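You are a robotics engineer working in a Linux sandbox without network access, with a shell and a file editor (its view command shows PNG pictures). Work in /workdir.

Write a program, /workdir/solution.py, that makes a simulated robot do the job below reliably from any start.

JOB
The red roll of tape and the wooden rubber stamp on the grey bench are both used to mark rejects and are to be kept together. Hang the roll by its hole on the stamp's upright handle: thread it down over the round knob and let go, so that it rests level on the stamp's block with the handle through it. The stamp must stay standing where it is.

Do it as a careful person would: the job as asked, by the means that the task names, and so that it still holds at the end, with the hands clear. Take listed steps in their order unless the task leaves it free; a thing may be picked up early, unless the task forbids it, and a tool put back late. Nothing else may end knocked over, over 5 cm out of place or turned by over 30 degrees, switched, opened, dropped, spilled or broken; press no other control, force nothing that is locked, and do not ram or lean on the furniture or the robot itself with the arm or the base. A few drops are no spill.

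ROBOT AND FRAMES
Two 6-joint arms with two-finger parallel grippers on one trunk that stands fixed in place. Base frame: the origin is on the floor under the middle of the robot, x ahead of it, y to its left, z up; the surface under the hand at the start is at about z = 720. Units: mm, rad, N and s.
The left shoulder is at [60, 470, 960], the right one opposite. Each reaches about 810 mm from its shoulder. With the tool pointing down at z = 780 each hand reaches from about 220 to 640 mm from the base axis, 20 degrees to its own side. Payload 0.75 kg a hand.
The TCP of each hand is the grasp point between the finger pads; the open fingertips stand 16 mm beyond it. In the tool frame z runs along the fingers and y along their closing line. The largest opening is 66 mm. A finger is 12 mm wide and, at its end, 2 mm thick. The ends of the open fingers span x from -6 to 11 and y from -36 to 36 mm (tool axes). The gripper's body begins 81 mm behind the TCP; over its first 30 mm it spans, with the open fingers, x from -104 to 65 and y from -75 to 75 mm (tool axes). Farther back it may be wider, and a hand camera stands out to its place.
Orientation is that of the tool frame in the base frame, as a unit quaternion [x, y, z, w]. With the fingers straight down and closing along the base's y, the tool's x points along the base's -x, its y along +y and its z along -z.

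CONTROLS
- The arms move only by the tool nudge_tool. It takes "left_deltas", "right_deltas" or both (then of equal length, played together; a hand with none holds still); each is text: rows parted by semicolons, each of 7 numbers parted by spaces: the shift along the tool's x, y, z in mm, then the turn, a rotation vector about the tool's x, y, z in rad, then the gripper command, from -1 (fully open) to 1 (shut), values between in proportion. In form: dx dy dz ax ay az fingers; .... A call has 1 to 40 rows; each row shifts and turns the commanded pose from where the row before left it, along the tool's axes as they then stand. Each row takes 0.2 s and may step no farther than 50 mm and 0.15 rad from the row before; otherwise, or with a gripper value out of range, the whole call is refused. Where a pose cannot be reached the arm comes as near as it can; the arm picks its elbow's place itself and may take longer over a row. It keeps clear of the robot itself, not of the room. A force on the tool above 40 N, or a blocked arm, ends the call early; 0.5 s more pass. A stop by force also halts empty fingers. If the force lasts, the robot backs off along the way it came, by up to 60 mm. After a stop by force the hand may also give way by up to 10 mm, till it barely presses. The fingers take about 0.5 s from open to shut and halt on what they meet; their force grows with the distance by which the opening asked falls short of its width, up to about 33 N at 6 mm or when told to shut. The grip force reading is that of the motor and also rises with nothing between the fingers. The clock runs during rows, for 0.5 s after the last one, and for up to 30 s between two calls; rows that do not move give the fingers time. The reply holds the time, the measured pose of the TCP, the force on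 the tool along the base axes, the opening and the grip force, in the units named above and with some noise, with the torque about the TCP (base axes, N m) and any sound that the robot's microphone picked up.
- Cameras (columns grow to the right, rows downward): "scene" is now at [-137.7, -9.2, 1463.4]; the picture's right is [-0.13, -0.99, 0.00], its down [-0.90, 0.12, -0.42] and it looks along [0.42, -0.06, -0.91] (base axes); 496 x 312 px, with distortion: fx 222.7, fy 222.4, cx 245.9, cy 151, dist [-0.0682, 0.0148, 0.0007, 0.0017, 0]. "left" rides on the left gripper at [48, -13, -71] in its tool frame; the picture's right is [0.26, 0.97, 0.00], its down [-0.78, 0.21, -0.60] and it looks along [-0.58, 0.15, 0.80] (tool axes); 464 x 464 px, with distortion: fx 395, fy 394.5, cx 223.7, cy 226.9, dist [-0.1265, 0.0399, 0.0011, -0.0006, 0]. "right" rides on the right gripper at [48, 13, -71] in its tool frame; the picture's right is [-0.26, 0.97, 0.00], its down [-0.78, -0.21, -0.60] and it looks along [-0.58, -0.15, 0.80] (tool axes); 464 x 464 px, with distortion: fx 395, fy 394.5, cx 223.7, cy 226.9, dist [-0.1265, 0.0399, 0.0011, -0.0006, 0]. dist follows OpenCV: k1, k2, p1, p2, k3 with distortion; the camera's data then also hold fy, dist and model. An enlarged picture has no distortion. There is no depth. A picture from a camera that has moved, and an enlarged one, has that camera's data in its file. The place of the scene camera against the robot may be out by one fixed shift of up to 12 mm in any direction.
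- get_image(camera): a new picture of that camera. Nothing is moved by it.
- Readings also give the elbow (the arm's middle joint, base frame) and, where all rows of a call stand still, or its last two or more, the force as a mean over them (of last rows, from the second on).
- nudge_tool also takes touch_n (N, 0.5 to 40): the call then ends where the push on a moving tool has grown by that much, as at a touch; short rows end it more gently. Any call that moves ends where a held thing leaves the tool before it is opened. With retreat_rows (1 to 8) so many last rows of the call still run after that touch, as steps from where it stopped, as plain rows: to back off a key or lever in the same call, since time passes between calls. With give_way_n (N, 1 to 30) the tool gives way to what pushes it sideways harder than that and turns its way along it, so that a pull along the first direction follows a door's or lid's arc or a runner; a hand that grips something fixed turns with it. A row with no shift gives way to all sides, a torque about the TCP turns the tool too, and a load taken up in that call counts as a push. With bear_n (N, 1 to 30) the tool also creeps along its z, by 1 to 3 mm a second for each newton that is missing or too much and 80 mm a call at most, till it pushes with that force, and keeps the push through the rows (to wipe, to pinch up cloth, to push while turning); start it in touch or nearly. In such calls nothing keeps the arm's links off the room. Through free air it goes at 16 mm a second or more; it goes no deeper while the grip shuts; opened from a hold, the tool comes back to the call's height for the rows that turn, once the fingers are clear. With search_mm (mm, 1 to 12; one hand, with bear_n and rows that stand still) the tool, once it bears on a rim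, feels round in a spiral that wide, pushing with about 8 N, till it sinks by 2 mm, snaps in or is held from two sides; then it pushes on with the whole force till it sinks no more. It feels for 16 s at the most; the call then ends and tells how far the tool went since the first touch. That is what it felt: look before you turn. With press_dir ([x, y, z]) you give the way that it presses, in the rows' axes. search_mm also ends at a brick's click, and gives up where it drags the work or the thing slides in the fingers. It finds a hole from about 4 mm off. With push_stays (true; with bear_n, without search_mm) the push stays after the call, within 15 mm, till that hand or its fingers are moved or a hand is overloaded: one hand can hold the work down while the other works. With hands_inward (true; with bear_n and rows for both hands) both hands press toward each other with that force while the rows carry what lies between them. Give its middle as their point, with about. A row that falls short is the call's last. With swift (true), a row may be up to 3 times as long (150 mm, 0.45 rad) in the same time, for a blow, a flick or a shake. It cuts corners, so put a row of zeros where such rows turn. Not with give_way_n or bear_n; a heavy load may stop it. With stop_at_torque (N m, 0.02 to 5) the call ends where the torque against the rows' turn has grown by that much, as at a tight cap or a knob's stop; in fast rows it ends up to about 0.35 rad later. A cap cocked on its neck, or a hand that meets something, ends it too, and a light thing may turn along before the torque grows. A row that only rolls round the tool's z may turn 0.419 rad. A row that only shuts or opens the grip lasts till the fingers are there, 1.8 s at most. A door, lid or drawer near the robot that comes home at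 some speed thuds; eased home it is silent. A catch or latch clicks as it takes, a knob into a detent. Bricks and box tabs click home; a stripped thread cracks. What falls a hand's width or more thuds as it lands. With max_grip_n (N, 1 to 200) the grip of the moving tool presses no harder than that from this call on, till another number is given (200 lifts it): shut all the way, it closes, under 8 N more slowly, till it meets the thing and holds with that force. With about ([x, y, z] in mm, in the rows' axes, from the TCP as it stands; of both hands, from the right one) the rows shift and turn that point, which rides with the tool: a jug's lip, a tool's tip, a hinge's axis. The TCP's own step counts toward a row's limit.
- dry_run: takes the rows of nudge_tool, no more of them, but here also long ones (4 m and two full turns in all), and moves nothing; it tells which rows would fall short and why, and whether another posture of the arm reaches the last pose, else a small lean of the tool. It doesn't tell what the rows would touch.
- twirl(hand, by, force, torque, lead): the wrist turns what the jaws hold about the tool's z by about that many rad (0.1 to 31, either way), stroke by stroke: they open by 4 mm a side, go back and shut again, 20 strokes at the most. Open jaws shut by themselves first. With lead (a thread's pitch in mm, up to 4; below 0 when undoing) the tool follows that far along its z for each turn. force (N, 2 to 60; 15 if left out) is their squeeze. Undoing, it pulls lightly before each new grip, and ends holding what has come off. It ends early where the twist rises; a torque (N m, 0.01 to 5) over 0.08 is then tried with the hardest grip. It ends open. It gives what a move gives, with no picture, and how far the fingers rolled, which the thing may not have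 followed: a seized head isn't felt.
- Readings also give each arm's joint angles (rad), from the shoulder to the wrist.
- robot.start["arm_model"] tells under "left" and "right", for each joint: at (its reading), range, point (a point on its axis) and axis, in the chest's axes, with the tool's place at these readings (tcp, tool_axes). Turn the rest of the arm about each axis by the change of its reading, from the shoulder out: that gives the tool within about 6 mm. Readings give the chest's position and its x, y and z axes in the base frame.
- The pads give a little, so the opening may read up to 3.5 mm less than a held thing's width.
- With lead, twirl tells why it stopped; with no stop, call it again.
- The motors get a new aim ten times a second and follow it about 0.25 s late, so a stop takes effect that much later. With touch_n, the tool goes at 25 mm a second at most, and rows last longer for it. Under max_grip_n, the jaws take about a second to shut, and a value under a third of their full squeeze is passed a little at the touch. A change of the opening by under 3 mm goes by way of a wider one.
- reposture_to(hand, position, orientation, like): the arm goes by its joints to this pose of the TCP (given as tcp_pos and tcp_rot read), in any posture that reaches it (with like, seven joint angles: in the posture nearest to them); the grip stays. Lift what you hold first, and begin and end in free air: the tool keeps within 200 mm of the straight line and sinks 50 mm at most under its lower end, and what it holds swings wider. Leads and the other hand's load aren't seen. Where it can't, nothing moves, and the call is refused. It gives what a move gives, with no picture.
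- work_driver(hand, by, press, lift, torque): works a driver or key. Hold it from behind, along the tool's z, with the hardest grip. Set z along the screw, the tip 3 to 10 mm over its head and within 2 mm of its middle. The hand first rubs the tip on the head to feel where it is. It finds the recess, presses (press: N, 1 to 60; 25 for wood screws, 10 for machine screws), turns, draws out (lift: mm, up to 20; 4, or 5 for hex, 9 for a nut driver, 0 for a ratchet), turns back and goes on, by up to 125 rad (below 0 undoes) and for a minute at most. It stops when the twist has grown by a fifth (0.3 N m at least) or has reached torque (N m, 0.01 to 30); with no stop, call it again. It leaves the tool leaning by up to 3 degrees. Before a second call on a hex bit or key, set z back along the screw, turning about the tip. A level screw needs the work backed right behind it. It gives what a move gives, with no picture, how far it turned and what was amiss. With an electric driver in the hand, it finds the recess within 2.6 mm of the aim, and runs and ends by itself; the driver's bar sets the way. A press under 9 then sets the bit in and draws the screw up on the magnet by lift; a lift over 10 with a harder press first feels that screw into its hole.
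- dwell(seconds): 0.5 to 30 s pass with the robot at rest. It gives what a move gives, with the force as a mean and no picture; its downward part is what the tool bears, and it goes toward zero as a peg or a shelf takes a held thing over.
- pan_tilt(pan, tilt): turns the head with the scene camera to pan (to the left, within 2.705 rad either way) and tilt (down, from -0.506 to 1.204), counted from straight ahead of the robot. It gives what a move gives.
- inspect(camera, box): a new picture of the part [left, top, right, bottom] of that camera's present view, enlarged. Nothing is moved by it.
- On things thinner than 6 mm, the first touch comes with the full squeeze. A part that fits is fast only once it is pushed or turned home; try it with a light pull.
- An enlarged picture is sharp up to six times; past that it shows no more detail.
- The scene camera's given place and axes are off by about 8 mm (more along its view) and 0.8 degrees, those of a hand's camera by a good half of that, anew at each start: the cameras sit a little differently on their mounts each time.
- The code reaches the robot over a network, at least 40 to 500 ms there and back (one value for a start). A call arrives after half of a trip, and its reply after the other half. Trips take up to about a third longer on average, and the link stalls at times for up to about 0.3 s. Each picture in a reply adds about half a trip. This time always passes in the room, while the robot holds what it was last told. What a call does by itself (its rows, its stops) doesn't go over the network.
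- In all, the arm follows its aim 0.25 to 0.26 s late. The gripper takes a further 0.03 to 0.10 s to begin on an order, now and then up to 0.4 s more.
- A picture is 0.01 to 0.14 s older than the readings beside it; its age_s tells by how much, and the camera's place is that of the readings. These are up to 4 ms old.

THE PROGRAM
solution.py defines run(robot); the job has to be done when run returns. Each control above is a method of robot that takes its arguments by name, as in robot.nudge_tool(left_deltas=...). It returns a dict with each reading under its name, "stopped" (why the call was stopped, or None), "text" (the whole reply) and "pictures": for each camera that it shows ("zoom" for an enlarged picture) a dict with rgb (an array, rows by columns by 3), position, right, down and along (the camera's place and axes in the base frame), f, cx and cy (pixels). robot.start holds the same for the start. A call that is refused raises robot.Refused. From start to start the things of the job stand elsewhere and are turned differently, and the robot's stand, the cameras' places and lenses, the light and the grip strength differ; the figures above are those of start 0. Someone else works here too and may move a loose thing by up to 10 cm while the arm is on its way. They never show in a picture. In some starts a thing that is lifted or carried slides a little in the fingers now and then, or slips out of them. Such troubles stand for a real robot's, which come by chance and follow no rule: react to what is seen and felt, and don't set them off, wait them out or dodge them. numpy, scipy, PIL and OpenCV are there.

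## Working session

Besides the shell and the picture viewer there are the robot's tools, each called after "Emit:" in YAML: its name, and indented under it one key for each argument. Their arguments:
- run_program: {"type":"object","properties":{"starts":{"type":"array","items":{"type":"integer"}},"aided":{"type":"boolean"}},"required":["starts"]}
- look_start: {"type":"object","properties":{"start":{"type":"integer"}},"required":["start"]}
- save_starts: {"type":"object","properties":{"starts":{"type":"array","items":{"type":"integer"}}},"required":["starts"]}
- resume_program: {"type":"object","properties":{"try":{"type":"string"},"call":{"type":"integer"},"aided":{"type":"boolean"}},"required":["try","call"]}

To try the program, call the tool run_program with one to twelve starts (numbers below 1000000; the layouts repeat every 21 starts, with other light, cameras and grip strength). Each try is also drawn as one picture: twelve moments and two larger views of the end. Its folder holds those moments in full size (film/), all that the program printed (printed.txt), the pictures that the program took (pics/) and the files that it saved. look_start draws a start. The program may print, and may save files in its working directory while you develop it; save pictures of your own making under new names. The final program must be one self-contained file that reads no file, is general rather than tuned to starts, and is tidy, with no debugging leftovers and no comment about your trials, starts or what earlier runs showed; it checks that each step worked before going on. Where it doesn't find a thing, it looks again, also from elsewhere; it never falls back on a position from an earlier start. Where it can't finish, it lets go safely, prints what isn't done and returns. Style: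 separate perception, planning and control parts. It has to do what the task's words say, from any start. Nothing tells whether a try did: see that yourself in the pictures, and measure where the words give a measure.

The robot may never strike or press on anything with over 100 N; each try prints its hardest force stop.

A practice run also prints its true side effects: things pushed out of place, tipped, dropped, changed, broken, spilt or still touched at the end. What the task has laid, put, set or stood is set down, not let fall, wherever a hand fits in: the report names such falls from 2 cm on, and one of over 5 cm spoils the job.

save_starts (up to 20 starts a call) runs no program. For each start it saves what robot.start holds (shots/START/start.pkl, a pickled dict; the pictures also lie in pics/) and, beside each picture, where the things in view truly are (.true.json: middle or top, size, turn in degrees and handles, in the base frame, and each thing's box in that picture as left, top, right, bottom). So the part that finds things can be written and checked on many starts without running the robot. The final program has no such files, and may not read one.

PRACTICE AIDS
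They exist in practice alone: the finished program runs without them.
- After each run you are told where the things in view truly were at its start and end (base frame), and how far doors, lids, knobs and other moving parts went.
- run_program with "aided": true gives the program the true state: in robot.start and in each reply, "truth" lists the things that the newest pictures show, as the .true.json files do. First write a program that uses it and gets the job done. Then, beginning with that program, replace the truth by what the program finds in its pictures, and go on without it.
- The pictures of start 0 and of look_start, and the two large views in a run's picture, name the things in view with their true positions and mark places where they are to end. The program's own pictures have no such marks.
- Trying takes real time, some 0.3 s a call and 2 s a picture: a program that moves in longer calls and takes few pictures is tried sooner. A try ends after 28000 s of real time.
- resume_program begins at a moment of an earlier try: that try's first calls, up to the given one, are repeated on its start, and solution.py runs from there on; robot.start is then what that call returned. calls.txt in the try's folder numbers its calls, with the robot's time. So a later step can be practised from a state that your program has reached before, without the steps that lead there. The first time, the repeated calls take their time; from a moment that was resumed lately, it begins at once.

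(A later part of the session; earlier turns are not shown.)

```bash
cd /workdir; cat dev/p3_control.py
```

```text
# ======================================================================================
# Control
# ======================================================================================

class Setback(Exception):
    """A step did not work; the job goes on from a fresh look."""


class Arm:
    """One arm. Poses are the read ones, with the tool's slant put right by what its camera saw."""
    # Half of the band in which friction holds each joint against its motor.
    PLAY = np.array([0.001, 0.019, 0.006, 0.0, 0.001, 0.0])
    MOST_BIAS = 0.045

    def __init__(self, robot, side):
        self.robot, self.side = robot, side
        self.kinematics = Kinematics(robot.start, side)
        self.note(robot.start)
        self.aim = self.read  # the commanded pose
        self.bias = np.zeros(6)  # the middle of each joint's band
        self.squeeze = -1.0
        self.level, self.bench_z = np.eye(3), BENCH_Z
        self.mount = self.read.inverse() @ camera_pose(robot.start["pictures"][side])
        self.camera, self.calibrated = self.mount, False
        self.grip = None  # the held roll's frame in the tool's
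        self.grip_sound = False
        self.snags = []  # poses at which a move or a look came to nothing
        self.view_of(robot.start["pictures"][side])

    def note(self, reply):
        self.read = Pose(np.array(reply[self.side + "_tcp_pos"]),
                         Rotation.from_quat(reply[self.side + "_tcp_rot"]).as_matrix())
        self.joints = np.array(reply[self.side + "_joint angles"])[Kinematics.JOINTS]
        self.opening = reply[self.side + "_grip_width"]

    @property
    def pose(self):
        return Pose(self.read.p, self.level @ self.read.R)

    def as_read(self, pose):
        return Pose(pose.p, self.level.T @ pose.R)

    def shun_this_pose(self):
        self.snags.append(self.read)

    def angles(self, read_pose, near=None):
        q = self.kinematics.inverse(read_pose, self.joints if near is None else near)
        if q is None:
            raise Setback(f"the {self.side} arm does not reach that far")
        return q

    # -- moving --------------------------------------------------------------------------

    def send(self, aims, rest):
        """Play commanded poses as rows, then so many rows of rest."""
        rows, last = [], self.aim
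        for aim in aims:
            shift, twist = aim.p - last.p, turn_vector(last.R.T @ aim.R)
            parts = 1 + int(max(np.linalg.norm(shift) / 45, np.linalg.norm(twist) / 0.145))
            for k in range(parts):
                rows.append(np.r_[(last.R @ turn(twist * k / parts)).T @ shift, twist] / parts)
            last = aim
        rows += [np.zeros(6)] * rest
        texts = [" ".join(f"{v:.5f}" for v in (*row, self.squeeze)) for row in rows]
        for first in range(0, len(texts), 40):
            reply = self.robot.nudge_tool(**{self.side + "_deltas": ";".join(texts[first:first + 40])})
            self.note(reply)
            fault = reply["stopped"] or next((key for key in reply if "out of reach" in key), None)
            if fault:
                self.aim = self.read
                self.shun_this_pose()
                raise Setback(f"the {self.side} arm did not get there ({fault})")
        self.aim = last

    def move(self, pose, pace=25.0):
        """One straight move of pace mm a row, with each joint led by its friction."""
        goal, start, q = self.as_read(pose), self.read, self.angles(self.read)
        end = self.kinematics.posture(goal)
        end = self.angles(goal) if end is None else end
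        lead = self.angles(self.aim) - q
        count = 1 + int(max(np.linalg.norm(goal.p - start.p) / pace, np.abs(end - q).max() / 0.13))
        first, aims, way = q, [], np.zeros(6)
        for share in np.arange(1, count + 1) / count:
            between = first + share * (end - first)
            pose = Pose(start.p + share * (goal.p - start.p), self.kinematics.forward(between)[0].R)
            step = self.angles(pose, between) - q
            way = np.where(np.abs(step) > 0.002 / count, np.sign(step), way)
            q = q + step
            aims.append(self.kinematics.forward(q + np.where(way != 0, self.bias + way * self.PLAY, lead))[0])
        self.send(aims, rest=2)

        reached = self.angles(self.read)
        lead = self.angles(self.aim) - reached
        slid = (way != 0) & (np.abs(reached - first) > 0.002)
        bias = np.where(slid, lead - way * self.PLAY, np.clip(self.bias, lead - self.PLAY, lead + self.PLAY))
        # More than sag explains means that the robot has set its commanded pose anew.
        self.bias = np.clip(bias, -self.MOST_BIAS, self.MOST_BIAS)
        if (self.bias != bias).any():
            self.aim = self.kinematics.forward(reached + lead + self.bias - bias)[0]

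    def descend(self, tool_at, heights, look, tolerance):
        """Come down by steps, each of which also makes good what the last left over.

        look() renews the estimates behind tool_at(height). If the tool ends farther off than the
        tolerance along its axes, the last steps are done again, so it never pushes on in contact.
        """
        for slack in (1.0, 1.15, 1.3, 1.45, 1.6):
            for height in heights:
                self.move(tool_at(height), pace=8.0)
                look()
            if (np.abs(tool_at(heights[-1]).inverse().apply(self.pose.p)) < slack * np.array(tolerance)).all():
                return
            heights = heights[-3:]
        self.shun_this_pose()
        raise Setback(f"the {self.side} hand does not come to its place")

    def rise(self):
        if self.pose.p[2] < TRAVEL_Z - 25:
            self.move(self.pose.shifted((TRAVEL_Z - self.pose.p[2]) * UP), pace=15.0)

    def travel(self, pose):
        """Go up, across and down to the pose."""
        self.rise()
        if pose.p[2] < TRAVEL_Z - 25:
            self.move(pose.shifted((TRAVEL_Z - pose.p[2]) * UP), pace=35.0)
        self.move(pose, pace=35.0)

    def withdraw(self):
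        """Draw the empty fingers back and up, and open them. Short steps keep a lagging joint's swerve small."""
        start, back = self.pose, unit(UP - self.pose.axis)
        if start.p[2] < TRAVEL_Z - 25:
            for distance in (6, 13, 30, 60):
                self.move(start.shifted(distance * back), pace=6.0)
        self.rise()
        self.set_opening(MAX_OPENING)

    def park(self):
        shoulder = self.kinematics.shoulder
        place = np.array([shoulder[0] + 270, 0.8 * shoulder[1], TRAVEL_Z + 130])
        if np.linalg.norm(self.pose.p - place) > 40:
            self.travel(Pose(place, TOOL_DOWN))

    def set_opening(self, width):
        self.squeeze = float(np.clip(1 - 2 * width / MAX_OPENING, -1, 1))
        self.send([], rest=3)

    # -- seeing --------------------------------------------------------------------------

    def look(self):
        return self.view_of(self.robot.get_image(camera=self.side)["pictures"][self.side])

    def view_of(self, picture):
        """A view from the hand. The first good sight of the fingertips calibrates the camera's place."""
        self.read = camera_pose(picture) @ self.mount.inverse()
        view = View(picture, self.pose @ self.camera)
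        if not self.calibrated and self.opening > GRASP_OPENING - 5:
            seen = sight_fingers(view, self.pose, self.opening)
            if seen:
                self.camera, self.calibrated = seen.inverse() @ view.camera, True
                view.camera = self.pose @ self.camera
        if self.calibrated:
            view.place_fingers(FingersShape(self.opening), self.pose)
        return view

    def level_by(self, shape, upright):
        """Take a thing that stands on the bench as plumb line and as gauge of the bench's height."""
        R = turn_onto(upright.axis, UP)
        self.level = R @ self.level
        upright = Pose(self.read.p - R @ self.read.p, R) @ upright
        self.bench_z = upright.p[2] - shape.rest_height
        return upright


class Job:
    """The job's steps, and what is known of the two things."""

    def __init__(self, robot):
        self.robot = robot
        self.arms = [Arm(robot, "left"), Arm(robot, "right")]
        self.roll = self.stamp = None  # where they were last seen to stand
        self.clutter = None  # places near the stamp that the hand had better keep off

    @property
    def holder(self):
        return next((arm for arm in self.arms if arm.grip), None)

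    def other(self, arm):
        return self.arms[arm is self.arms[0]]

    # -- finding the things --------------------------------------------------------------

    def scene_view(self):
        """The bench in front of the robot, enlarged from the scene camera."""
        self.robot.pan_tilt(pan=0.0, tilt=1.0)
        picture = self.robot.get_image(camera="scene")["pictures"]["scene"]
        corners = View(picture).project(box_corners((200, 600), (-400, 400), (BENCH_Z,)))
        box = np.clip([corners.min(0), corners.max(0)], 0, picture["rgb"].shape[1::-1]).astype(int)
        return View(self.robot.inspect(camera="scene", box=box.ravel().tolist())["pictures"]["zoom"])

    def surveys(self):
        """Views of the bench from one place after another. A held roll stays over the bench."""
        holder = self.holder
        if holder:
            yield self.scene_view()
            holder.travel(Pose(np.r_[self.roll.p[:2], TRAVEL_Z], holder.pose.R))
        else:
            for arm in self.arms:
                arm.park()
        yield self.scene_view()
        for ahead, aside in ((330, 60), (280, 260), (480, 120), (200, 60), (350, -120)):
            for arm in [holder] if holder else self.arms:
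                point = np.array([ahead, aside * np.sign(arm.kinematics.shoulder[1]), BENCH_Z])
                stand = plan_look(arm, point, 380)
                if stand:
                    self.other(arm).park()
                    arm.travel(stand)
                    yield arm.look()

    def search(self):
        """Find whichever of the two things has no known place."""
        for view in self.surveys():
            self.roll = self.roll or locate(ROLL, view)
            if not self.stamp:
                self.stamp = locate(STAMP, view)
                self.clutter = self.stamp and clutter_near(view, self.stamp, self.roll)
            if self.roll and self.stamp:
                return
        raise Setback("the roll is not in sight" if self.stamp else "the stamp is not in sight")

    def examine(self, arm, shape, rough, like=None):
        """Bring the arm's camera before a thing and give its pose, or None if it is not about."""
        self.other(arm).park()
        near, far = 185, 330
        distance, seen = near, None
        for _ in range(6):
            stand = plan_look(arm, rough.apply(shape.middle), distance, like)
            if stand is None:
                return None
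            arm.travel(stand)
            seen = find(shape, arm.look())
            if seen is None and distance == far:
                return None
            if seen and distance == near and apart(seen.pose.p, rough.p) < 50:
                if seen.whole and (arm.calibrated or arm.grip):
                    break
                arm.shun_this_pose()
            rough, distance = (seen.pose, near) if seen else (rough, far)
        if seen is None:
            return None
        slant = angle_between(turn_onto(seen.pose.axis, UP) @ arm.level @ UP, UP)
        return arm.level_by(shape, seen.pose) if slant < MOST_SLANT and seen.whole else seen.pose

    def check_grip(self, arm):
        """Measure how the roll lies in the fingers now; gives the view."""
        view = arm.look()
        held = track_held(view, arm.pose @ arm.grip)
        if held is None:
            arm.send([], rest=3)
        if arm.opening < 6:
            arm.grip = self.roll = None
            arm.withdraw()
            raise Setback("the roll is not in the fingers")
        if held:
            arm.grip = grip_of(held.pose, arm.pose)
        arm.grip_sound = held is not None and sound(arm.grip)
        return view

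    def hung(self, arm):
        """Look at the result, if need be from two distances, and tell whether it is right."""
        roll = stamp = None
        for distance in (170, 230):
            stand = plan_look(arm, self.stamp.apply(STAMP.middle), distance)
            if stand is None:
                break
            self.other(arm).park()
            arm.travel(stand)
            view = arm.look()
            expected = self.stamp.shifted(ROLL_HALF_HEIGHT * UP)
            roll = track(ROLL, view, expected, leeway(10, 10, 0.2, 0.1)) or find(ROLL, view)
            if roll:
                view.place_roll(roll.pose)
            stamp = track(STAMP, view, self.stamp, leeway(8, 4, 0.05, 0.1)) or find(STAMP, view)
            if stamp and roll and hangs_level(roll.pose, stamp.pose):
                return True
        self.roll, self.stamp = roll and roll.pose, stamp and stamp.pose
        if not (roll and stamp):
            raise Setback("the roll and the stamp are not both to be seen there")
        return False

    # -- the steps -----------------------------------------------------------------------

    def pick(self, arm):
        """Pinch the roll's wall and lift it a little."""
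        grasp = plan_grasp(arm, self.roll, self.stamp)[1]
        self.roll = self.examine(arm, ROLL, self.roll, grasp and grasp.tool_pose(self.roll))
        if self.roll is None:
            raise Setback("the roll is no longer where it was")
        if apart(self.roll.p, self.stamp.p) < 120:
            view = arm.look()
            view.place_roll(self.roll)
            seen = track(STAMP, view, self.stamp, leeway(8, 4, 0.1, 0.1)) or find(STAMP, view)
            self.stamp = seen.pose if seen else self.stamp
        grasp = plan_grasp(arm, self.roll, self.stamp)[1]
        if grasp is None:
            raise Setback(f"the {arm.side} hand cannot get at the roll")
        on_stamp = threaded(self.roll, self.stamp)

        def tool_at(height):
            return grasp.tool_pose(self.roll).shifted(height * self.roll.axis)

        def watch_roll():
            close = np.linalg.norm(arm.pose.p - tool_at(0).p) < 20
            sigma = leeway(2, 1, 0.005, 0.1) if close else leeway(6, 3, 0.01, 0.1)
            view = arm.look()
            seen = track(ROLL, view, self.roll, sigma) or find(ROLL, view)
            if seen is None or np.linalg.norm(seen.pose.p - self.roll.p) > 20:
                self.roll = None
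                arm.shun_this_pose()
                arm.withdraw()
                raise Setback("the roll has moved")
            if on_stamp:
                self.stamp = self.stamp.shifted(seen.pose.p - self.roll.p)
            self.roll = Pose(seen.pose.p, self.roll.R)

        arm.set_opening(grasp.opening)
        arm.travel(tool_at(70))
        watch_roll()
        arm.descend(tool_at, (45, 26, 12, 0), watch_roll, (3, 3, 4))
        arm.set_opening(0)
        arm.grip = grasp.grip
        for pose in plan_lift(arm.pose, arm.grip, self.stamp):
            arm.move(pose, pace=6.0)
        self.check_grip(arm)

    def let_go(self, arm, openings):
        self.roll, arm.grip = arm.pose @ arm.grip, None
        for opening in openings:
            arm.set_opening(opening)
        arm.withdraw()

    def set_down(self, arm, spot):
        """Lay the held roll on the bench there."""
        lying = Pose(np.r_[spot[:2], arm.bench_z + ROLL_HALF_HEIGHT], np.eye(3))
        bearing = plan_set_down(arm, lying, arm.grip, self.stamp)
        if bearing is None:
            raise Setback("the place for the roll is out of reach")
        arm.travel(grasp_pose(lying, bearing, arm.grip).shifted(100 * UP))
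        for height in (35, 12, -1):
            self.check_grip(arm)
            arm.move(grasp_pose(lying, bearing, arm.grip).shifted(height * UP), pace=12.0)
        self.let_go(arm, [GRASP_OPENING])

    def relay(self, giver, taker):
        """Bring the roll to a bare spot from which the taker can pick it up."""
        grip = giver.grip or plan_grasp(giver, self.roll, self.stamp)[1].grip
        spots = (plan_spot(view, giver, grip, taker, self.roll, self.stamp) for view in self.surveys())
        spot = next(filter(None, spots), None)
        if spot is None:
            raise Setback("there is no bare spot for the roll")
        if not giver.grip:
            self.pick(giver)
        self.set_down(giver, spot.p)

    def thread(self, arm):
        """Lower the held roll over the knob onto the block, and let go."""
        def plan():
            way = plan_threading(arm, self.stamp, arm.grip, self.clutter)[1]
            if way is None or not arm.grip_sound:
                raise Setback("this grip does not do for threading")
            return way

        def tool_at(height):
            return way.roll_pose(self.stamp, height) @ arm.grip.inverse()

        def watch():
            """Down to the knob, the stamp's place is measured; lower down too little of it shows."""
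            view = self.check_grip(arm)
            if not arm.grip_sound:
                raise Setback("the roll has slid too far in the fingers")
            above = (arm.pose @ arm.grip).p[2] > self.stamp.p[2] + KNOB_HEIGHT
            seen = above and track(STAMP, view, self.stamp, leeway(1.5, 1, 0.005, 0.01))
            if seen:
                self.stamp = Pose(seen.pose.p, self.stamp.R)
            elif not still_there(STAMP, view, self.stamp):
                self.stamp = None
                arm.shun_this_pose()
                arm.rise()
                raise Setback("the stamp has moved")

        way = plan()
        self.stamp = self.examine(arm, STAMP, self.stamp, tool_at(0))
        if self.stamp is None:
            raise Setback("the stamp is no longer where it was")
        if angle_between(self.stamp.axis, UP) > MOST_SLANT:
            raise Setback("the stamp does not stand upright")
        way = plan()
        arm.travel(tool_at(HOVER_HEIGHT + 12))
        arm.descend(tool_at, HOVER_HEIGHT - np.array([0, 12, 24]), watch, (2.5, 2.5, 6))
        arm.descend(tool_at, np.linspace(64, way.seat + 3, 5), watch, (1.2, 2.3, 3))
        self.let_go(arm, [(arm.opening + NARROW_OPENING) / 2, NARROW_OPENING])

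    def choose_hanger(self):
        """The arm that is to thread the roll; a relay counts as an extra cost."""
        def cost(arm):
            if self.holder:
                fetch = 0.0 if arm.grip else RELAY_COST
            else:
                fetch = min(RELAY_COST, plan_grasp(arm, self.roll, self.stamp)[0])
            return fetch + plan_threading(arm, self.stamp, arm.grip or pinch(arm), self.clutter)[0]

        hanger = cheapest((cost(arm), arm) for arm in self.arms)[1]
        if hanger is None:
            raise Setback("no hand reaches the stamp")
        return hanger

    def attempt(self):
        """One go at the job from the present state."""
        for arm in self.arms:
            if arm.grip:
                self.check_grip(arm)
            elif arm.opening < MAX_OPENING - 5:
                arm.withdraw()
        if not (self.roll and self.stamp):
            self.search()
        hanger = self.choose_hanger()
        if self.holder:
            if self.holder is not hanger or not hanger.grip_sound:
                self.relay(self.holder, hanger)
        elif threaded(self.roll, self.stamp) and self.hung(hanger):
            return
        else:
            helper = self.other(hanger)
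            direct, by_helper = (plan_grasp(arm, self.roll, self.stamp)[0] for arm in (hanger, helper))
            if direct > max(RELAY_COST, by_helper):
                self.relay(helper, hanger)

        if not hanger.grip:
            self.pick(hanger)
        self.thread(hanger)
        if not self.hung(hanger):
            raise Setback("the roll does not rest level on the block")

    def clear_hands(self):
        """Lay the roll down if it is still held, and take the hands out of the way."""
        if self.holder:
            self.check_grip(self.holder)
            if self.stamp:
                self.relay(self.holder, self.holder)
            else:
                self.set_down(self.holder, self.roll.p)
        for arm in self.arms:
            if arm.opening < MAX_OPENING - 5:
                arm.withdraw()
            arm.park()

    def persist(self, step, tries):
        """Repeat a step till it goes through; tells whether it did."""
        for _ in range(tries):
            try:
                step()
                return True
            except (Setback, self.robot.Refused) as setback:
                print(f"Setback: {setback}.")
        return False


def run(robot):
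    job = Job(robot)
    if job.persist(job.attempt, 12):
        print("Done: the roll rests level on the stamp's block, with the handle through it.")
    else:
        print("Not done: the roll does not hang level on the stamp's handle.")
    if not job.persist(job.clear_hands, 3):
        print("Not done: the hands could not be taken clear.")
```

```bash
cd /workdir; cat dev/p1_perception.py
```

```text
"""Hang the red roll of tape on the upright handle of the wooden rubber stamp.

The roll is wider than the jaws open, so it is pinched by its wall. It is then lowered over the
knob under the eye of the hand's camera, leaning a little so that the finger in the hole stays
clear of the knob. If no hand reaches both things, the roll is first set down between the hands.

Lengths are in mm, angles in rad.
"""
from dataclasses import dataclass
from itertools import product

import cv2
import numpy as np
from scipy.ndimage import binary_fill_holes, map_coordinates
from scipy.spatial.transform import Rotation

# ======================================================================================
# Geometry
# ======================================================================================

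UP = np.array([0.0, 0.0, 1.0])
TOOL_DOWN = np.diag([-1.0, 1.0, -1.0])
BENCH_Z = 720.0

ROLL_RADIUS, HOLE_RADIUS, ROLL_HALF_HEIGHT = 40.0, 28.2, 9.0
WALL_RADIUS = (ROLL_RADIUS + HOLE_RADIUS) / 2

# The stamp's frame lies on the middle of the block's top, with x along the block.
BLOCK_HALF_LENGTH, BLOCK_HALF_WIDTH, BLOCK_HEIGHT = 31.0, 15.0, 17.0
KNOB_HEIGHT, KNOB_RADIUS, HANDLE_HEIGHT = 44.1, 15.65, 61.0

MAX_OPENING = 66.0
FINGERTIP = np.array([3.5, 0.0, 16.0])  # middle between the fingers' ends, in the tool's frame


def unit(v):
    return v / (np.linalg.norm(v, axis=-1, keepdims=True) + 1e-12)


def turn(vector):
    return Rotation.from_rotvec(vector).as_matrix()


def turn_vector(matrix):
    return Rotation.from_matrix(matrix).as_rotvec()


def turn_between(R, S):
    return np.linalg.norm(turn_vector(S @ R.T))


def angle_between(a, b):
    return np.arctan2(np.linalg.norm(np.cross(a, b)), np.dot(a, b))


def turn_onto(a, b):
    """The least rotation that brings direction a onto direction b."""
    return turn(unit(np.cross(a, b)) * angle_between(a, b))


def heading(angle):
    return np.array([np.cos(angle), np.sin(angle), 0.0])


def apart(a, b):
    """Distance between two points as seen from above."""
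    return np.linalg.norm((np.asarray(a) - b)[..., :2], axis=-1)


@dataclass
class Pose:
    p: np.ndarray
    R: np.ndarray

    def __matmul__(self, other):
        return Pose(self.apply(other.p), self.R @ other.R)

    def apply(self, points):
        return np.asarray(points) @ self.R.T + self.p

    def inverse(self):
        return Pose(-self.R.T @ self.p, self.R.T)

    def shifted(self, by):
        return Pose(self.p + by, self.R)

    @property
    def axis(self):
        return self.R[:, 2]


# ======================================================================================
# Perception
# ======================================================================================

def camera_pose(picture):
    axes = np.column_stack([picture["right"], picture["down"], picture["along"]])
    return Pose(np.array(picture["position"], float), Rotation.from_matrix(axes).as_matrix())


class View:
    """A picture with its camera, white-balanced on the bench and sorted into colours."""

    def __init__(self, picture, camera=None):
        self.camera = camera or camera_pose(picture)
        self.f = picture["f"]
        self.matrix = np.array([[self.f, 0, picture["cx"]],
                                [0, picture.get("fy", self.f), picture["cy"]], [0, 0, 1.0]])
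        self.distortion = np.array(picture.get("dist", np.zeros(5)), float)

        rgb = np.asarray(picture["rgb"], np.float32)
        sample = rgb[::3, ::3].reshape(-1, 3)
        least, most = sample.min(1), sample.max(1)
        grey = sample[(least > 0.6 * np.percentile(least, 90)) & (most < 1.45 * least)]
        white = np.median(grey if len(grey) > 50 else sample, axis=0) + 1
        self.rgb = cv2.GaussianBlur(rgb / white.astype(np.float32), (0, 0), 0.7)

        logs = np.log(self.rgb + 0.04)
        redness, yellowness = logs[..., 0] - logs[..., 1], logs[..., 1] - logs[..., 2]
        self.red = (redness > 0.36) & (yellowness < 0.4 * redness) & (self.rgb[..., 0] > 0.2)
        tan = (redness > 0.13) & (yellowness > 0.22) & (yellowness < 3 * redness) & (self.rgb[..., 0] > 0.2)
        overexposed_tan = (rgb[..., 0] > 240) & (rgb[..., 2] < 225) & (yellowness > 0.17)
        self.wood = binary_fill_holes((tan | overexposed_tan) & (yellowness > 0.55 * redness))
        self.dark = (self.rgb.max(2) < 0.45) & ~self.red & ~self.wood
        self.hidden = self.dark  # what may be covering either thing
        self.red_cover = self.red  # what may be covering the stamp

    def rays(self, pixels):
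        flat = cv2.undistortPoints(np.asarray(pixels, float).reshape(-1, 1, 2),
                                   self.matrix, self.distortion).reshape(-1, 2)
        return unit(np.c_[flat, np.ones(len(flat))]) @ self.camera.R.T

    def project(self, points):
        seen = self.camera.inverse().apply(np.atleast_2d(points))
        seen[:, 2] = np.maximum(seen[:, 2], 1.0)
        return cv2.projectPoints(seen, np.zeros(3), np.zeros(3), self.matrix, self.distortion)[0][:, 0]

    def contains(self, pixels, margin=0):
        size = np.array(self.red.shape[::-1])
        return ((pixels >= margin) & (pixels <= size - 1 - margin)).all(-1)

    def on_level(self, pixels, z):
        """Where the pixels' rays meet the height z."""
        rays = self.rays(pixels)
        return self.camera.p + rays * ((z - self.camera.p[2]) / np.minimum(rays[:, 2:], -0.05))

    def gap_map(self, shape, pose):
        """For each pixel, by how much its ray misses the shape."""
        rows, columns = np.mgrid[0:self.red.shape[0]:4, 0:self.red.shape[1]:4]
        gap = gaps(shape, pose, self, self.rays(np.c_[columns.ravel(), rows.ravel()] + 1.5))
        return cv2.resize(gap.reshape(rows.shape), self.red.shape[::-1])

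    def place_fingers(self, fingers, tool):
        """With the fingers' pose known, other dark things no longer count as cover."""
        gap = self.gap_map(fingers, tool)
        self.hidden = (self.dark & (gap < 3) | (gap < 0.3)) & ~self.red & ~self.wood

    def place_roll(self, roll):
        """With the roll's pose known, wood ends at red for another reason only along the roll's outline."""
        self.red_cover = self.red & (np.abs(self.gap_map(ROLL, roll)) < 3)

    def outline(self, mask, hidden):
        """Sub-pixel points on the mask's edge, except where it borders on cover or fades into glare."""
        contours = cv2.findContours(mask.astype(np.uint8), cv2.RETR_LIST, cv2.CHAIN_APPROX_NONE)[0]
        points = np.vstack([c[:, 0] for c in contours if len(c) > 15] + [np.zeros((0, 2), int)])
        slope = np.dstack(np.gradient(cv2.GaussianBlur(mask.astype(np.float32), (0, 0), 2))[::-1])
        outward = -unit(slope[points[:, 1], points[:, 0]])
        steps = np.linspace(-3, 4, 15)
        lines = points[:, None] + steps[:, None] * outward[:, None]
        lines = lines[self.contains(lines, 1).all(1)]
        beyond = np.rint(lines[:, -1]).astype(int)
        lines = lines[~(hidden | mask)[beyond[:, 1], beyond[:, 0]]]
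        colours = np.stack([map_coordinates(self.rgb[..., k], [lines[..., 1], lines[..., 0]], order=1)
                            for k in range(3)], -1)
        contrast = colours[:, :1] - colours[:, -1:]
        inside = ((colours - colours[:, -1:]) * contrast).sum(2) / ((contrast ** 2).sum(2) + 1e-9)
        share = (np.clip(inside, 0, 1).sum(1, keepdims=True) - 0.5) / (len(steps) - 1)
        sharp = np.linalg.norm(contrast[:, 0], axis=1) > 0.1
        return (lines[:, 0] + share * (lines[:, -1] - lines[:, 0]))[sharp]


# Each shape tells, for rays given in its own frame, by how much they miss it (below 0: they hit).

def convex_gap(origin, rays, corners, edges):
    spans = unit(np.cross(rays[:, None], edges)) @ (corners - origin).T
    return np.maximum(spans.min(2), -spans.max(2)).max(1)


def box_corners(x, y, z):
    return np.array([[a, b, c] for a in x for b in y for c in z], float)


class RollShape:
    """A plain ring, with its frame in its middle."""
    rest_height = ROLL_HALF_HEIGHT  # of its frame over the bench
    middle = np.zeros(3)
    radius = 42.0
    area = (700, 6000)  # of its colour in a picture, mm^2
    yaws = (0.0,)

    @staticmethod
    def masks(view):
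        return view.red, view.hidden | view.wood

    @staticmethod
    def middle_of(points):
        """The middle of the ring on which the points lie, be they only an arc of it."""
        middles = points.mean(0) + box_corners(*[np.arange(-36, 37, 3)] * 2, (0,))
        return middles[np.abs(apart(middles[:, None], points) - WALL_RADIUS).mean(1).argmin()]

    @staticmethod
    def gap(origin, rays):
        slope = rays[:, :2] / np.where(np.abs(rays[:, 2:]) < 1e-4, 1e-4, rays[:, 2:])
        top, bottom = (origin[:2] + slope * (z - origin[2]) for z in (ROLL_HALF_HEIGHT, -ROLL_HALF_HEIGHT))
        run = bottom - top
        nearest = top + run * np.clip(-(top * run).sum(1) / ((run ** 2).sum(1) + 1e-9), 0, 1)[:, None]
        farthest = np.where(((top ** 2).sum(1) > (bottom ** 2).sum(1))[:, None], top, bottom)
        outside = np.linalg.norm(nearest, axis=1) - ROLL_RADIUS
        through = HOLE_RADIUS - np.linalg.norm(farthest, axis=1)
        across = unit(np.where((outside > through)[:, None], nearest, farthest))
        return np.maximum(outside, through) / np.sqrt(1 + (across * slope).sum(1) ** 2)


class StampShape:
    """The bare wood: a rounded block less its label, and the handle as a string of balls."""
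    rest_height = BLOCK_HEIGHT
    middle = np.array([0.0, 0.0, 20.0])
    radius = 52.0
    area = (500, 4500)
    yaws = np.arange(8) * np.pi / 4

    rounding = 3.5
    block = box_corners((-27.5, 27.5), (-11.5, 11.5), (-10.1, -3.5))
    label = box_corners((-25.0, 25.0), (-BLOCK_HALF_WIDTH,), (-13.0, -2.7))
    profile = np.array([[1.0, 8.6], [18.8, 6.5], [32.7, 11.3], [KNOB_HEIGHT, KNOB_RADIUS], [59.4, 1.6]])
    balls = np.vstack([np.linspace(a, b, 7) for a, b in zip(profile, profile[1:])])

    @staticmethod
    def masks(view):
        return view.wood, view.hidden | view.red_cover

    @staticmethod
    def middle_of(points):
        return points.mean(0)

    def gap(self, origin, rays):
        centres = np.outer(self.balls[:, 0], UP) - origin
        misses = np.sqrt(np.maximum((centres ** 2).sum(1) - (rays @ centres.T) ** 2, 0))
        block = convex_gap(origin, rays, self.block, np.eye(3)) - self.rounding
        if origin[1] < -BLOCK_HALF_WIDTH - 2:
            block = np.maximum(block, -convex_gap(origin, rays, self.label, np.eye(3)))
        return np.minimum((misses - self.balls[:, 1]).min(1), block)


class FingersShape:
    """The two wedge-shaped fingers at a given opening, in the tool's frame."""
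    TIP_X, TIP_Y = (-1.5, 8.5), (0.15, 1.9)
    FLARE_X, FLARE_Y = (-0.33, 0.21), (0.09, 0.41)
    LENGTH = 70.0

    def __init__(self, opening):
        self.opening = opening
        tip = box_corners(self.TIP_X, np.add(self.TIP_Y, opening / 2), (FINGERTIP[2],))
        flare = box_corners(self.FLARE_X, self.FLARE_Y, (-1.0,))
        self.corners = np.vstack([tip, tip + self.LENGTH * flare])
        self.edges = np.vstack([np.eye(3)[:2], flare])

    def gap(self, origin, rays):
        return np.minimum(*(convex_gap(origin, rays, self.corners * mirror, self.edges * mirror)
                            for mirror in ([1, 1, 1], [1, -1, 1])))


ROLL, STAMP = RollShape(), StampShape()


@dataclass
class Sighting:
    pose: Pose
    match: float  # share of the outline that lies on the model's
    spread: np.ndarray  # uncertainty of the shift (3) and of the turn (3)
    overlap: float = 0.0  # of the model's silhouette and the coloured patch
    shown: float = 0.0  # share of the model's silhouette that is in plain view
    amiss: float = 1.0  # area in which the two disagree, as a share of that silhouette

    @property
    def good(self):
        return self.match > 0.65 and self.overlap > 0.75

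    @property
    def whole(self):
        return self.good and self.shown > 0.6


def gaps(shape, pose, view, rays):
    return shape.gap(pose.inverse().apply(view.camera.p), rays @ pose.R)


def leeway(sideways, height, tilt, yaw):
    """How far off a pose may be, along and about its own axes."""
    return np.array([sideways, sideways, height, tilt, tilt, yaw])


def fit(shape, view, pixels, seed, sigma, coarsest=8.0):
    """Robustly fit a shape's pose to outline pixels, from a seed with the leeway sigma."""
    rays = view.rays(pixels[::1 + len(pixels) // 300])
    finest = max(0.5, np.linalg.norm(seed.p - view.camera.p) / view.f)
    weight = min(1.0, 40 / len(rays)) / (0.5 * finest) ** 2  # neighbouring points err alike
    probes = np.repeat((0.05, 0.001), 3)

    def posed(x):
        return seed @ Pose(x[:3], turn(x[3:]))

    x = np.zeros(6)
    for scale in np.r_[np.geomspace(max(coarsest, finest), finest, 12), [finest] * 4]:
        miss = gaps(shape, posed(x), view, rays)
        probed = np.column_stack([gaps(shape, posed(x + d), view, rays) for d in np.diag(probes)])
        slope = (probed - miss[:, None]) / probes
        trust = weight * (finest / scale) ** 2 / (1 + (miss / scale) ** 2 / 2) ** 2
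        normal = slope.T @ (slope * trust[:, None]) + np.diag(sigma ** -2.0)
        x -= np.linalg.solve(normal, slope.T @ (trust * miss) + x / sigma ** 2)
    match = np.mean(np.abs(gaps(shape, posed(x), view, rays)) < 1.5 * finest)
    return Sighting(posed(x), match, np.sqrt(np.diag(np.linalg.inv(normal))))


def compare(shape, view, sighting):
    """Rate a sighting by how its silhouette covers the patch of the thing's colour."""
    mask, hidden = shape.masks(view)
    offset = sighting.pose.apply(shape.middle) - view.camera.p
    grid = box_corners(*[np.linspace(-1.15, 1.15, 60) * shape.radius] * 2, (0,))
    points = offset + grid @ turn_onto(UP, offset).T
    model = gaps(shape, sighting.pose, view, unit(points)) < 0
    pixels = view.project(view.camera.p + points)
    framed = view.contains(pixels)
    columns, rows = np.rint(pixels[framed]).astype(int).T
    patch, covered = mask[rows, columns], (hidden | view.wood | view.red)[rows, columns]
    both = (model[framed] & patch).sum()
    either = (patch | model[framed] & ~covered).sum()
    sighting.overlap = both / max(1, either)
    sighting.shown, sighting.amiss = np.array([both, either - both]) / max(1, model.sum())
    return sighting


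def edge_near(shape, view, edge, middle, reach):
    """Those of the outline pixels whose rays pass a point within reach."""
    if len(edge) == 0:
        return edge
    return edge[np.linalg.norm(np.cross(view.rays(edge), middle - view.camera.p), axis=1) < reach]


def track(shape, view, seed, sigma, coarsest=8.0):
    """Sight a thing whose pose is roughly known, or give None."""
    edge = view.outline(*shape.masks(view))
    edge = edge_near(shape, view, edge, seed.apply(shape.middle), shape.radius + 2 * sigma[0])
    if len(edge) < 40:
        return None
    sighting = compare(shape, view, fit(shape, view, edge, seed, sigma, coarsest))
    return sighting if sighting.good else None


def track_held(view, expected):
    """Sight the roll in the fingers. Part of it is hidden, so it has slid only if that fits far better."""
    along_pads = np.array([6, 1, 6, 0.004, 0.2, 0.2])
    firm = track(ROLL, view, expected, leeway(0.02, 0.02, 0.0005, 0.0005), 0.5)
    for twist in (0.0, 0.35, -0.35, 0.7, -0.7):
        free = track(ROLL, view, expected @ Pose(np.zeros(3), turn([0, twist, 0])), along_pads)
        if firm or free:
            break
    return firm if firm and (not free or firm.match > free.match - 0.15) else free


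def still_there(shape, view, pose):
    """Does the thing's colour show where its pose says, as far as it can be seen at all?"""
    sighting = compare(shape, view, Sighting(pose, 1.0, np.zeros(6)))
    return sighting.overlap > 0.6 or sighting.amiss < 0.1


def find(shape, view):
    """Sight a thing that rests on the bench anywhere in the view, or give None."""
    mask, hidden = shape.masks(view)
    edge = view.outline(mask, hidden)
    labels, stats = cv2.connectedComponentsWithStats(mask.astype(np.uint8))[1:3]
    height = BENCH_Z + shape.rest_height + shape.middle[2]
    sightings = []
    for k in 1 + np.argsort(-stats[1:, cv2.CC_STAT_AREA])[:8]:
        patch = np.argwhere(labels == k)[:, ::-1]
        middle = shape.middle_of(view.on_level(patch[::1 + len(patch) // 300], height))
        distance = np.linalg.norm(middle - view.camera.p)
        area = len(patch) * (distance / view.f) ** 2
        near = edge_near(shape, view, edge, middle, 1.5 * shape.radius)
        if not shape.area[0] < area < shape.area[1] or len(near) < 30 or apart(middle, np.zeros(3)) > 850:
            continue
        for yaw in shape.yaws:
            seed = Pose(middle - shape.middle, turn(yaw * UP))
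            sighting = compare(shape, view, fit(shape, view, near, seed, leeway(20, 20, 0.1, 0.5)))
            if sighting.good and abs(sighting.pose.p[2] - seed.p[2]) < max(60, 0.12 * distance):
                sightings.append(sighting)
    return max(sightings, key=lambda s: s.match + s.overlap, default=None)


def locate(shape, view):
    """A thing's rough pose, or None. From afar, the bench's height tells its distance better than its size."""
    seen = find(shape, view)
    return seen and Pose(view.on_level(view.project(seen.pose.p), BENCH_Z + shape.rest_height)[0], seen.pose.R)


def sight_fingers(view, tool, opening):
    """The tool's pose as its fingertips show it against a light ground, or None."""
    fingers = FingersShape(opening)
    edge = view.outline(view.dark, view.rgb.max(2) < 0.55)
    ends = [edge_near(fingers, view, edge, tool.apply(FINGERTIP + [0, side * opening / 2, 0]), 24)
            for side in (-1, 1)]
    if min(map(len, ends)) < 130:
        return None
    sighting = fit(fingers, view, np.vstack(ends), tool, leeway(6, 6, 0.005, 0.006))
    on_model = [(np.abs(gaps(fingers, sighting.pose, view, view.rays(end))) < 0.3).sum() for end in ends]
    sure = min(on_model) > 130 and sighting.spread[:3].max() < 0.7
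    return sighting.pose if sure and np.linalg.norm(sighting.pose.p - tool.p) < 25 else None


def bare_bench(view, spots, radius, roll):
    """For each spot: does the view show plain bench all round it, once the roll is taken away?"""
    disc = box_corners(*[np.linspace(-radius, radius, 31)] * 2, (0,))
    disc = disc[apart(disc, np.zeros(3)) <= radius]
    points = (spots[:, None] + disc).reshape(-1, 3)
    pixels = view.project(points)
    smooth = cv2.GaussianBlur(view.rgb, (0, 0), 1.0)
    colour = np.stack([map_coordinates(smooth[..., k], pixels.T[::-1], order=1, mode="nearest")
                       for k in range(3)], -1)
    by_roll = np.zeros(len(points), bool)
    if roll:
        behind = gaps(ROLL, roll, view, unit(points - view.camera.p)) < 6
        by_roll = behind | (apart(points, roll.p) < ROLL_RADIUS + 18)
    odd = ~view.contains(pixels) | (np.ptp(colour, axis=1) > 0.12) | (np.abs(colour.mean(1) - 1) > 0.3)
    light = np.ma.masked_where(by_roll, colour.mean(1)).reshape(len(spots), -1)
    even = (light.max(1) - light.min(1)).filled(0) < 0.22
    return even & ~(odd & ~by_roll).reshape(len(spots), -1).any(1)



def clutter_near(view, stamp, roll):
    """The places round the stamp where, for all that the view tells, something tall may stand."""
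    spots = stamp.p + box_corners(*[np.arange(-195, 196, 15)] * 2, (-BLOCK_HEIGHT,))
    spots = spots[np.abs(apart(spots, stamp.p) - 130) < 70]
    for height in (0, 25, 50):
        if len(spots):
            spots = spots[~bare_bench(view, view.on_level(view.project(spots + height * UP), BENCH_Z), 10, roll)]
    return spots
```

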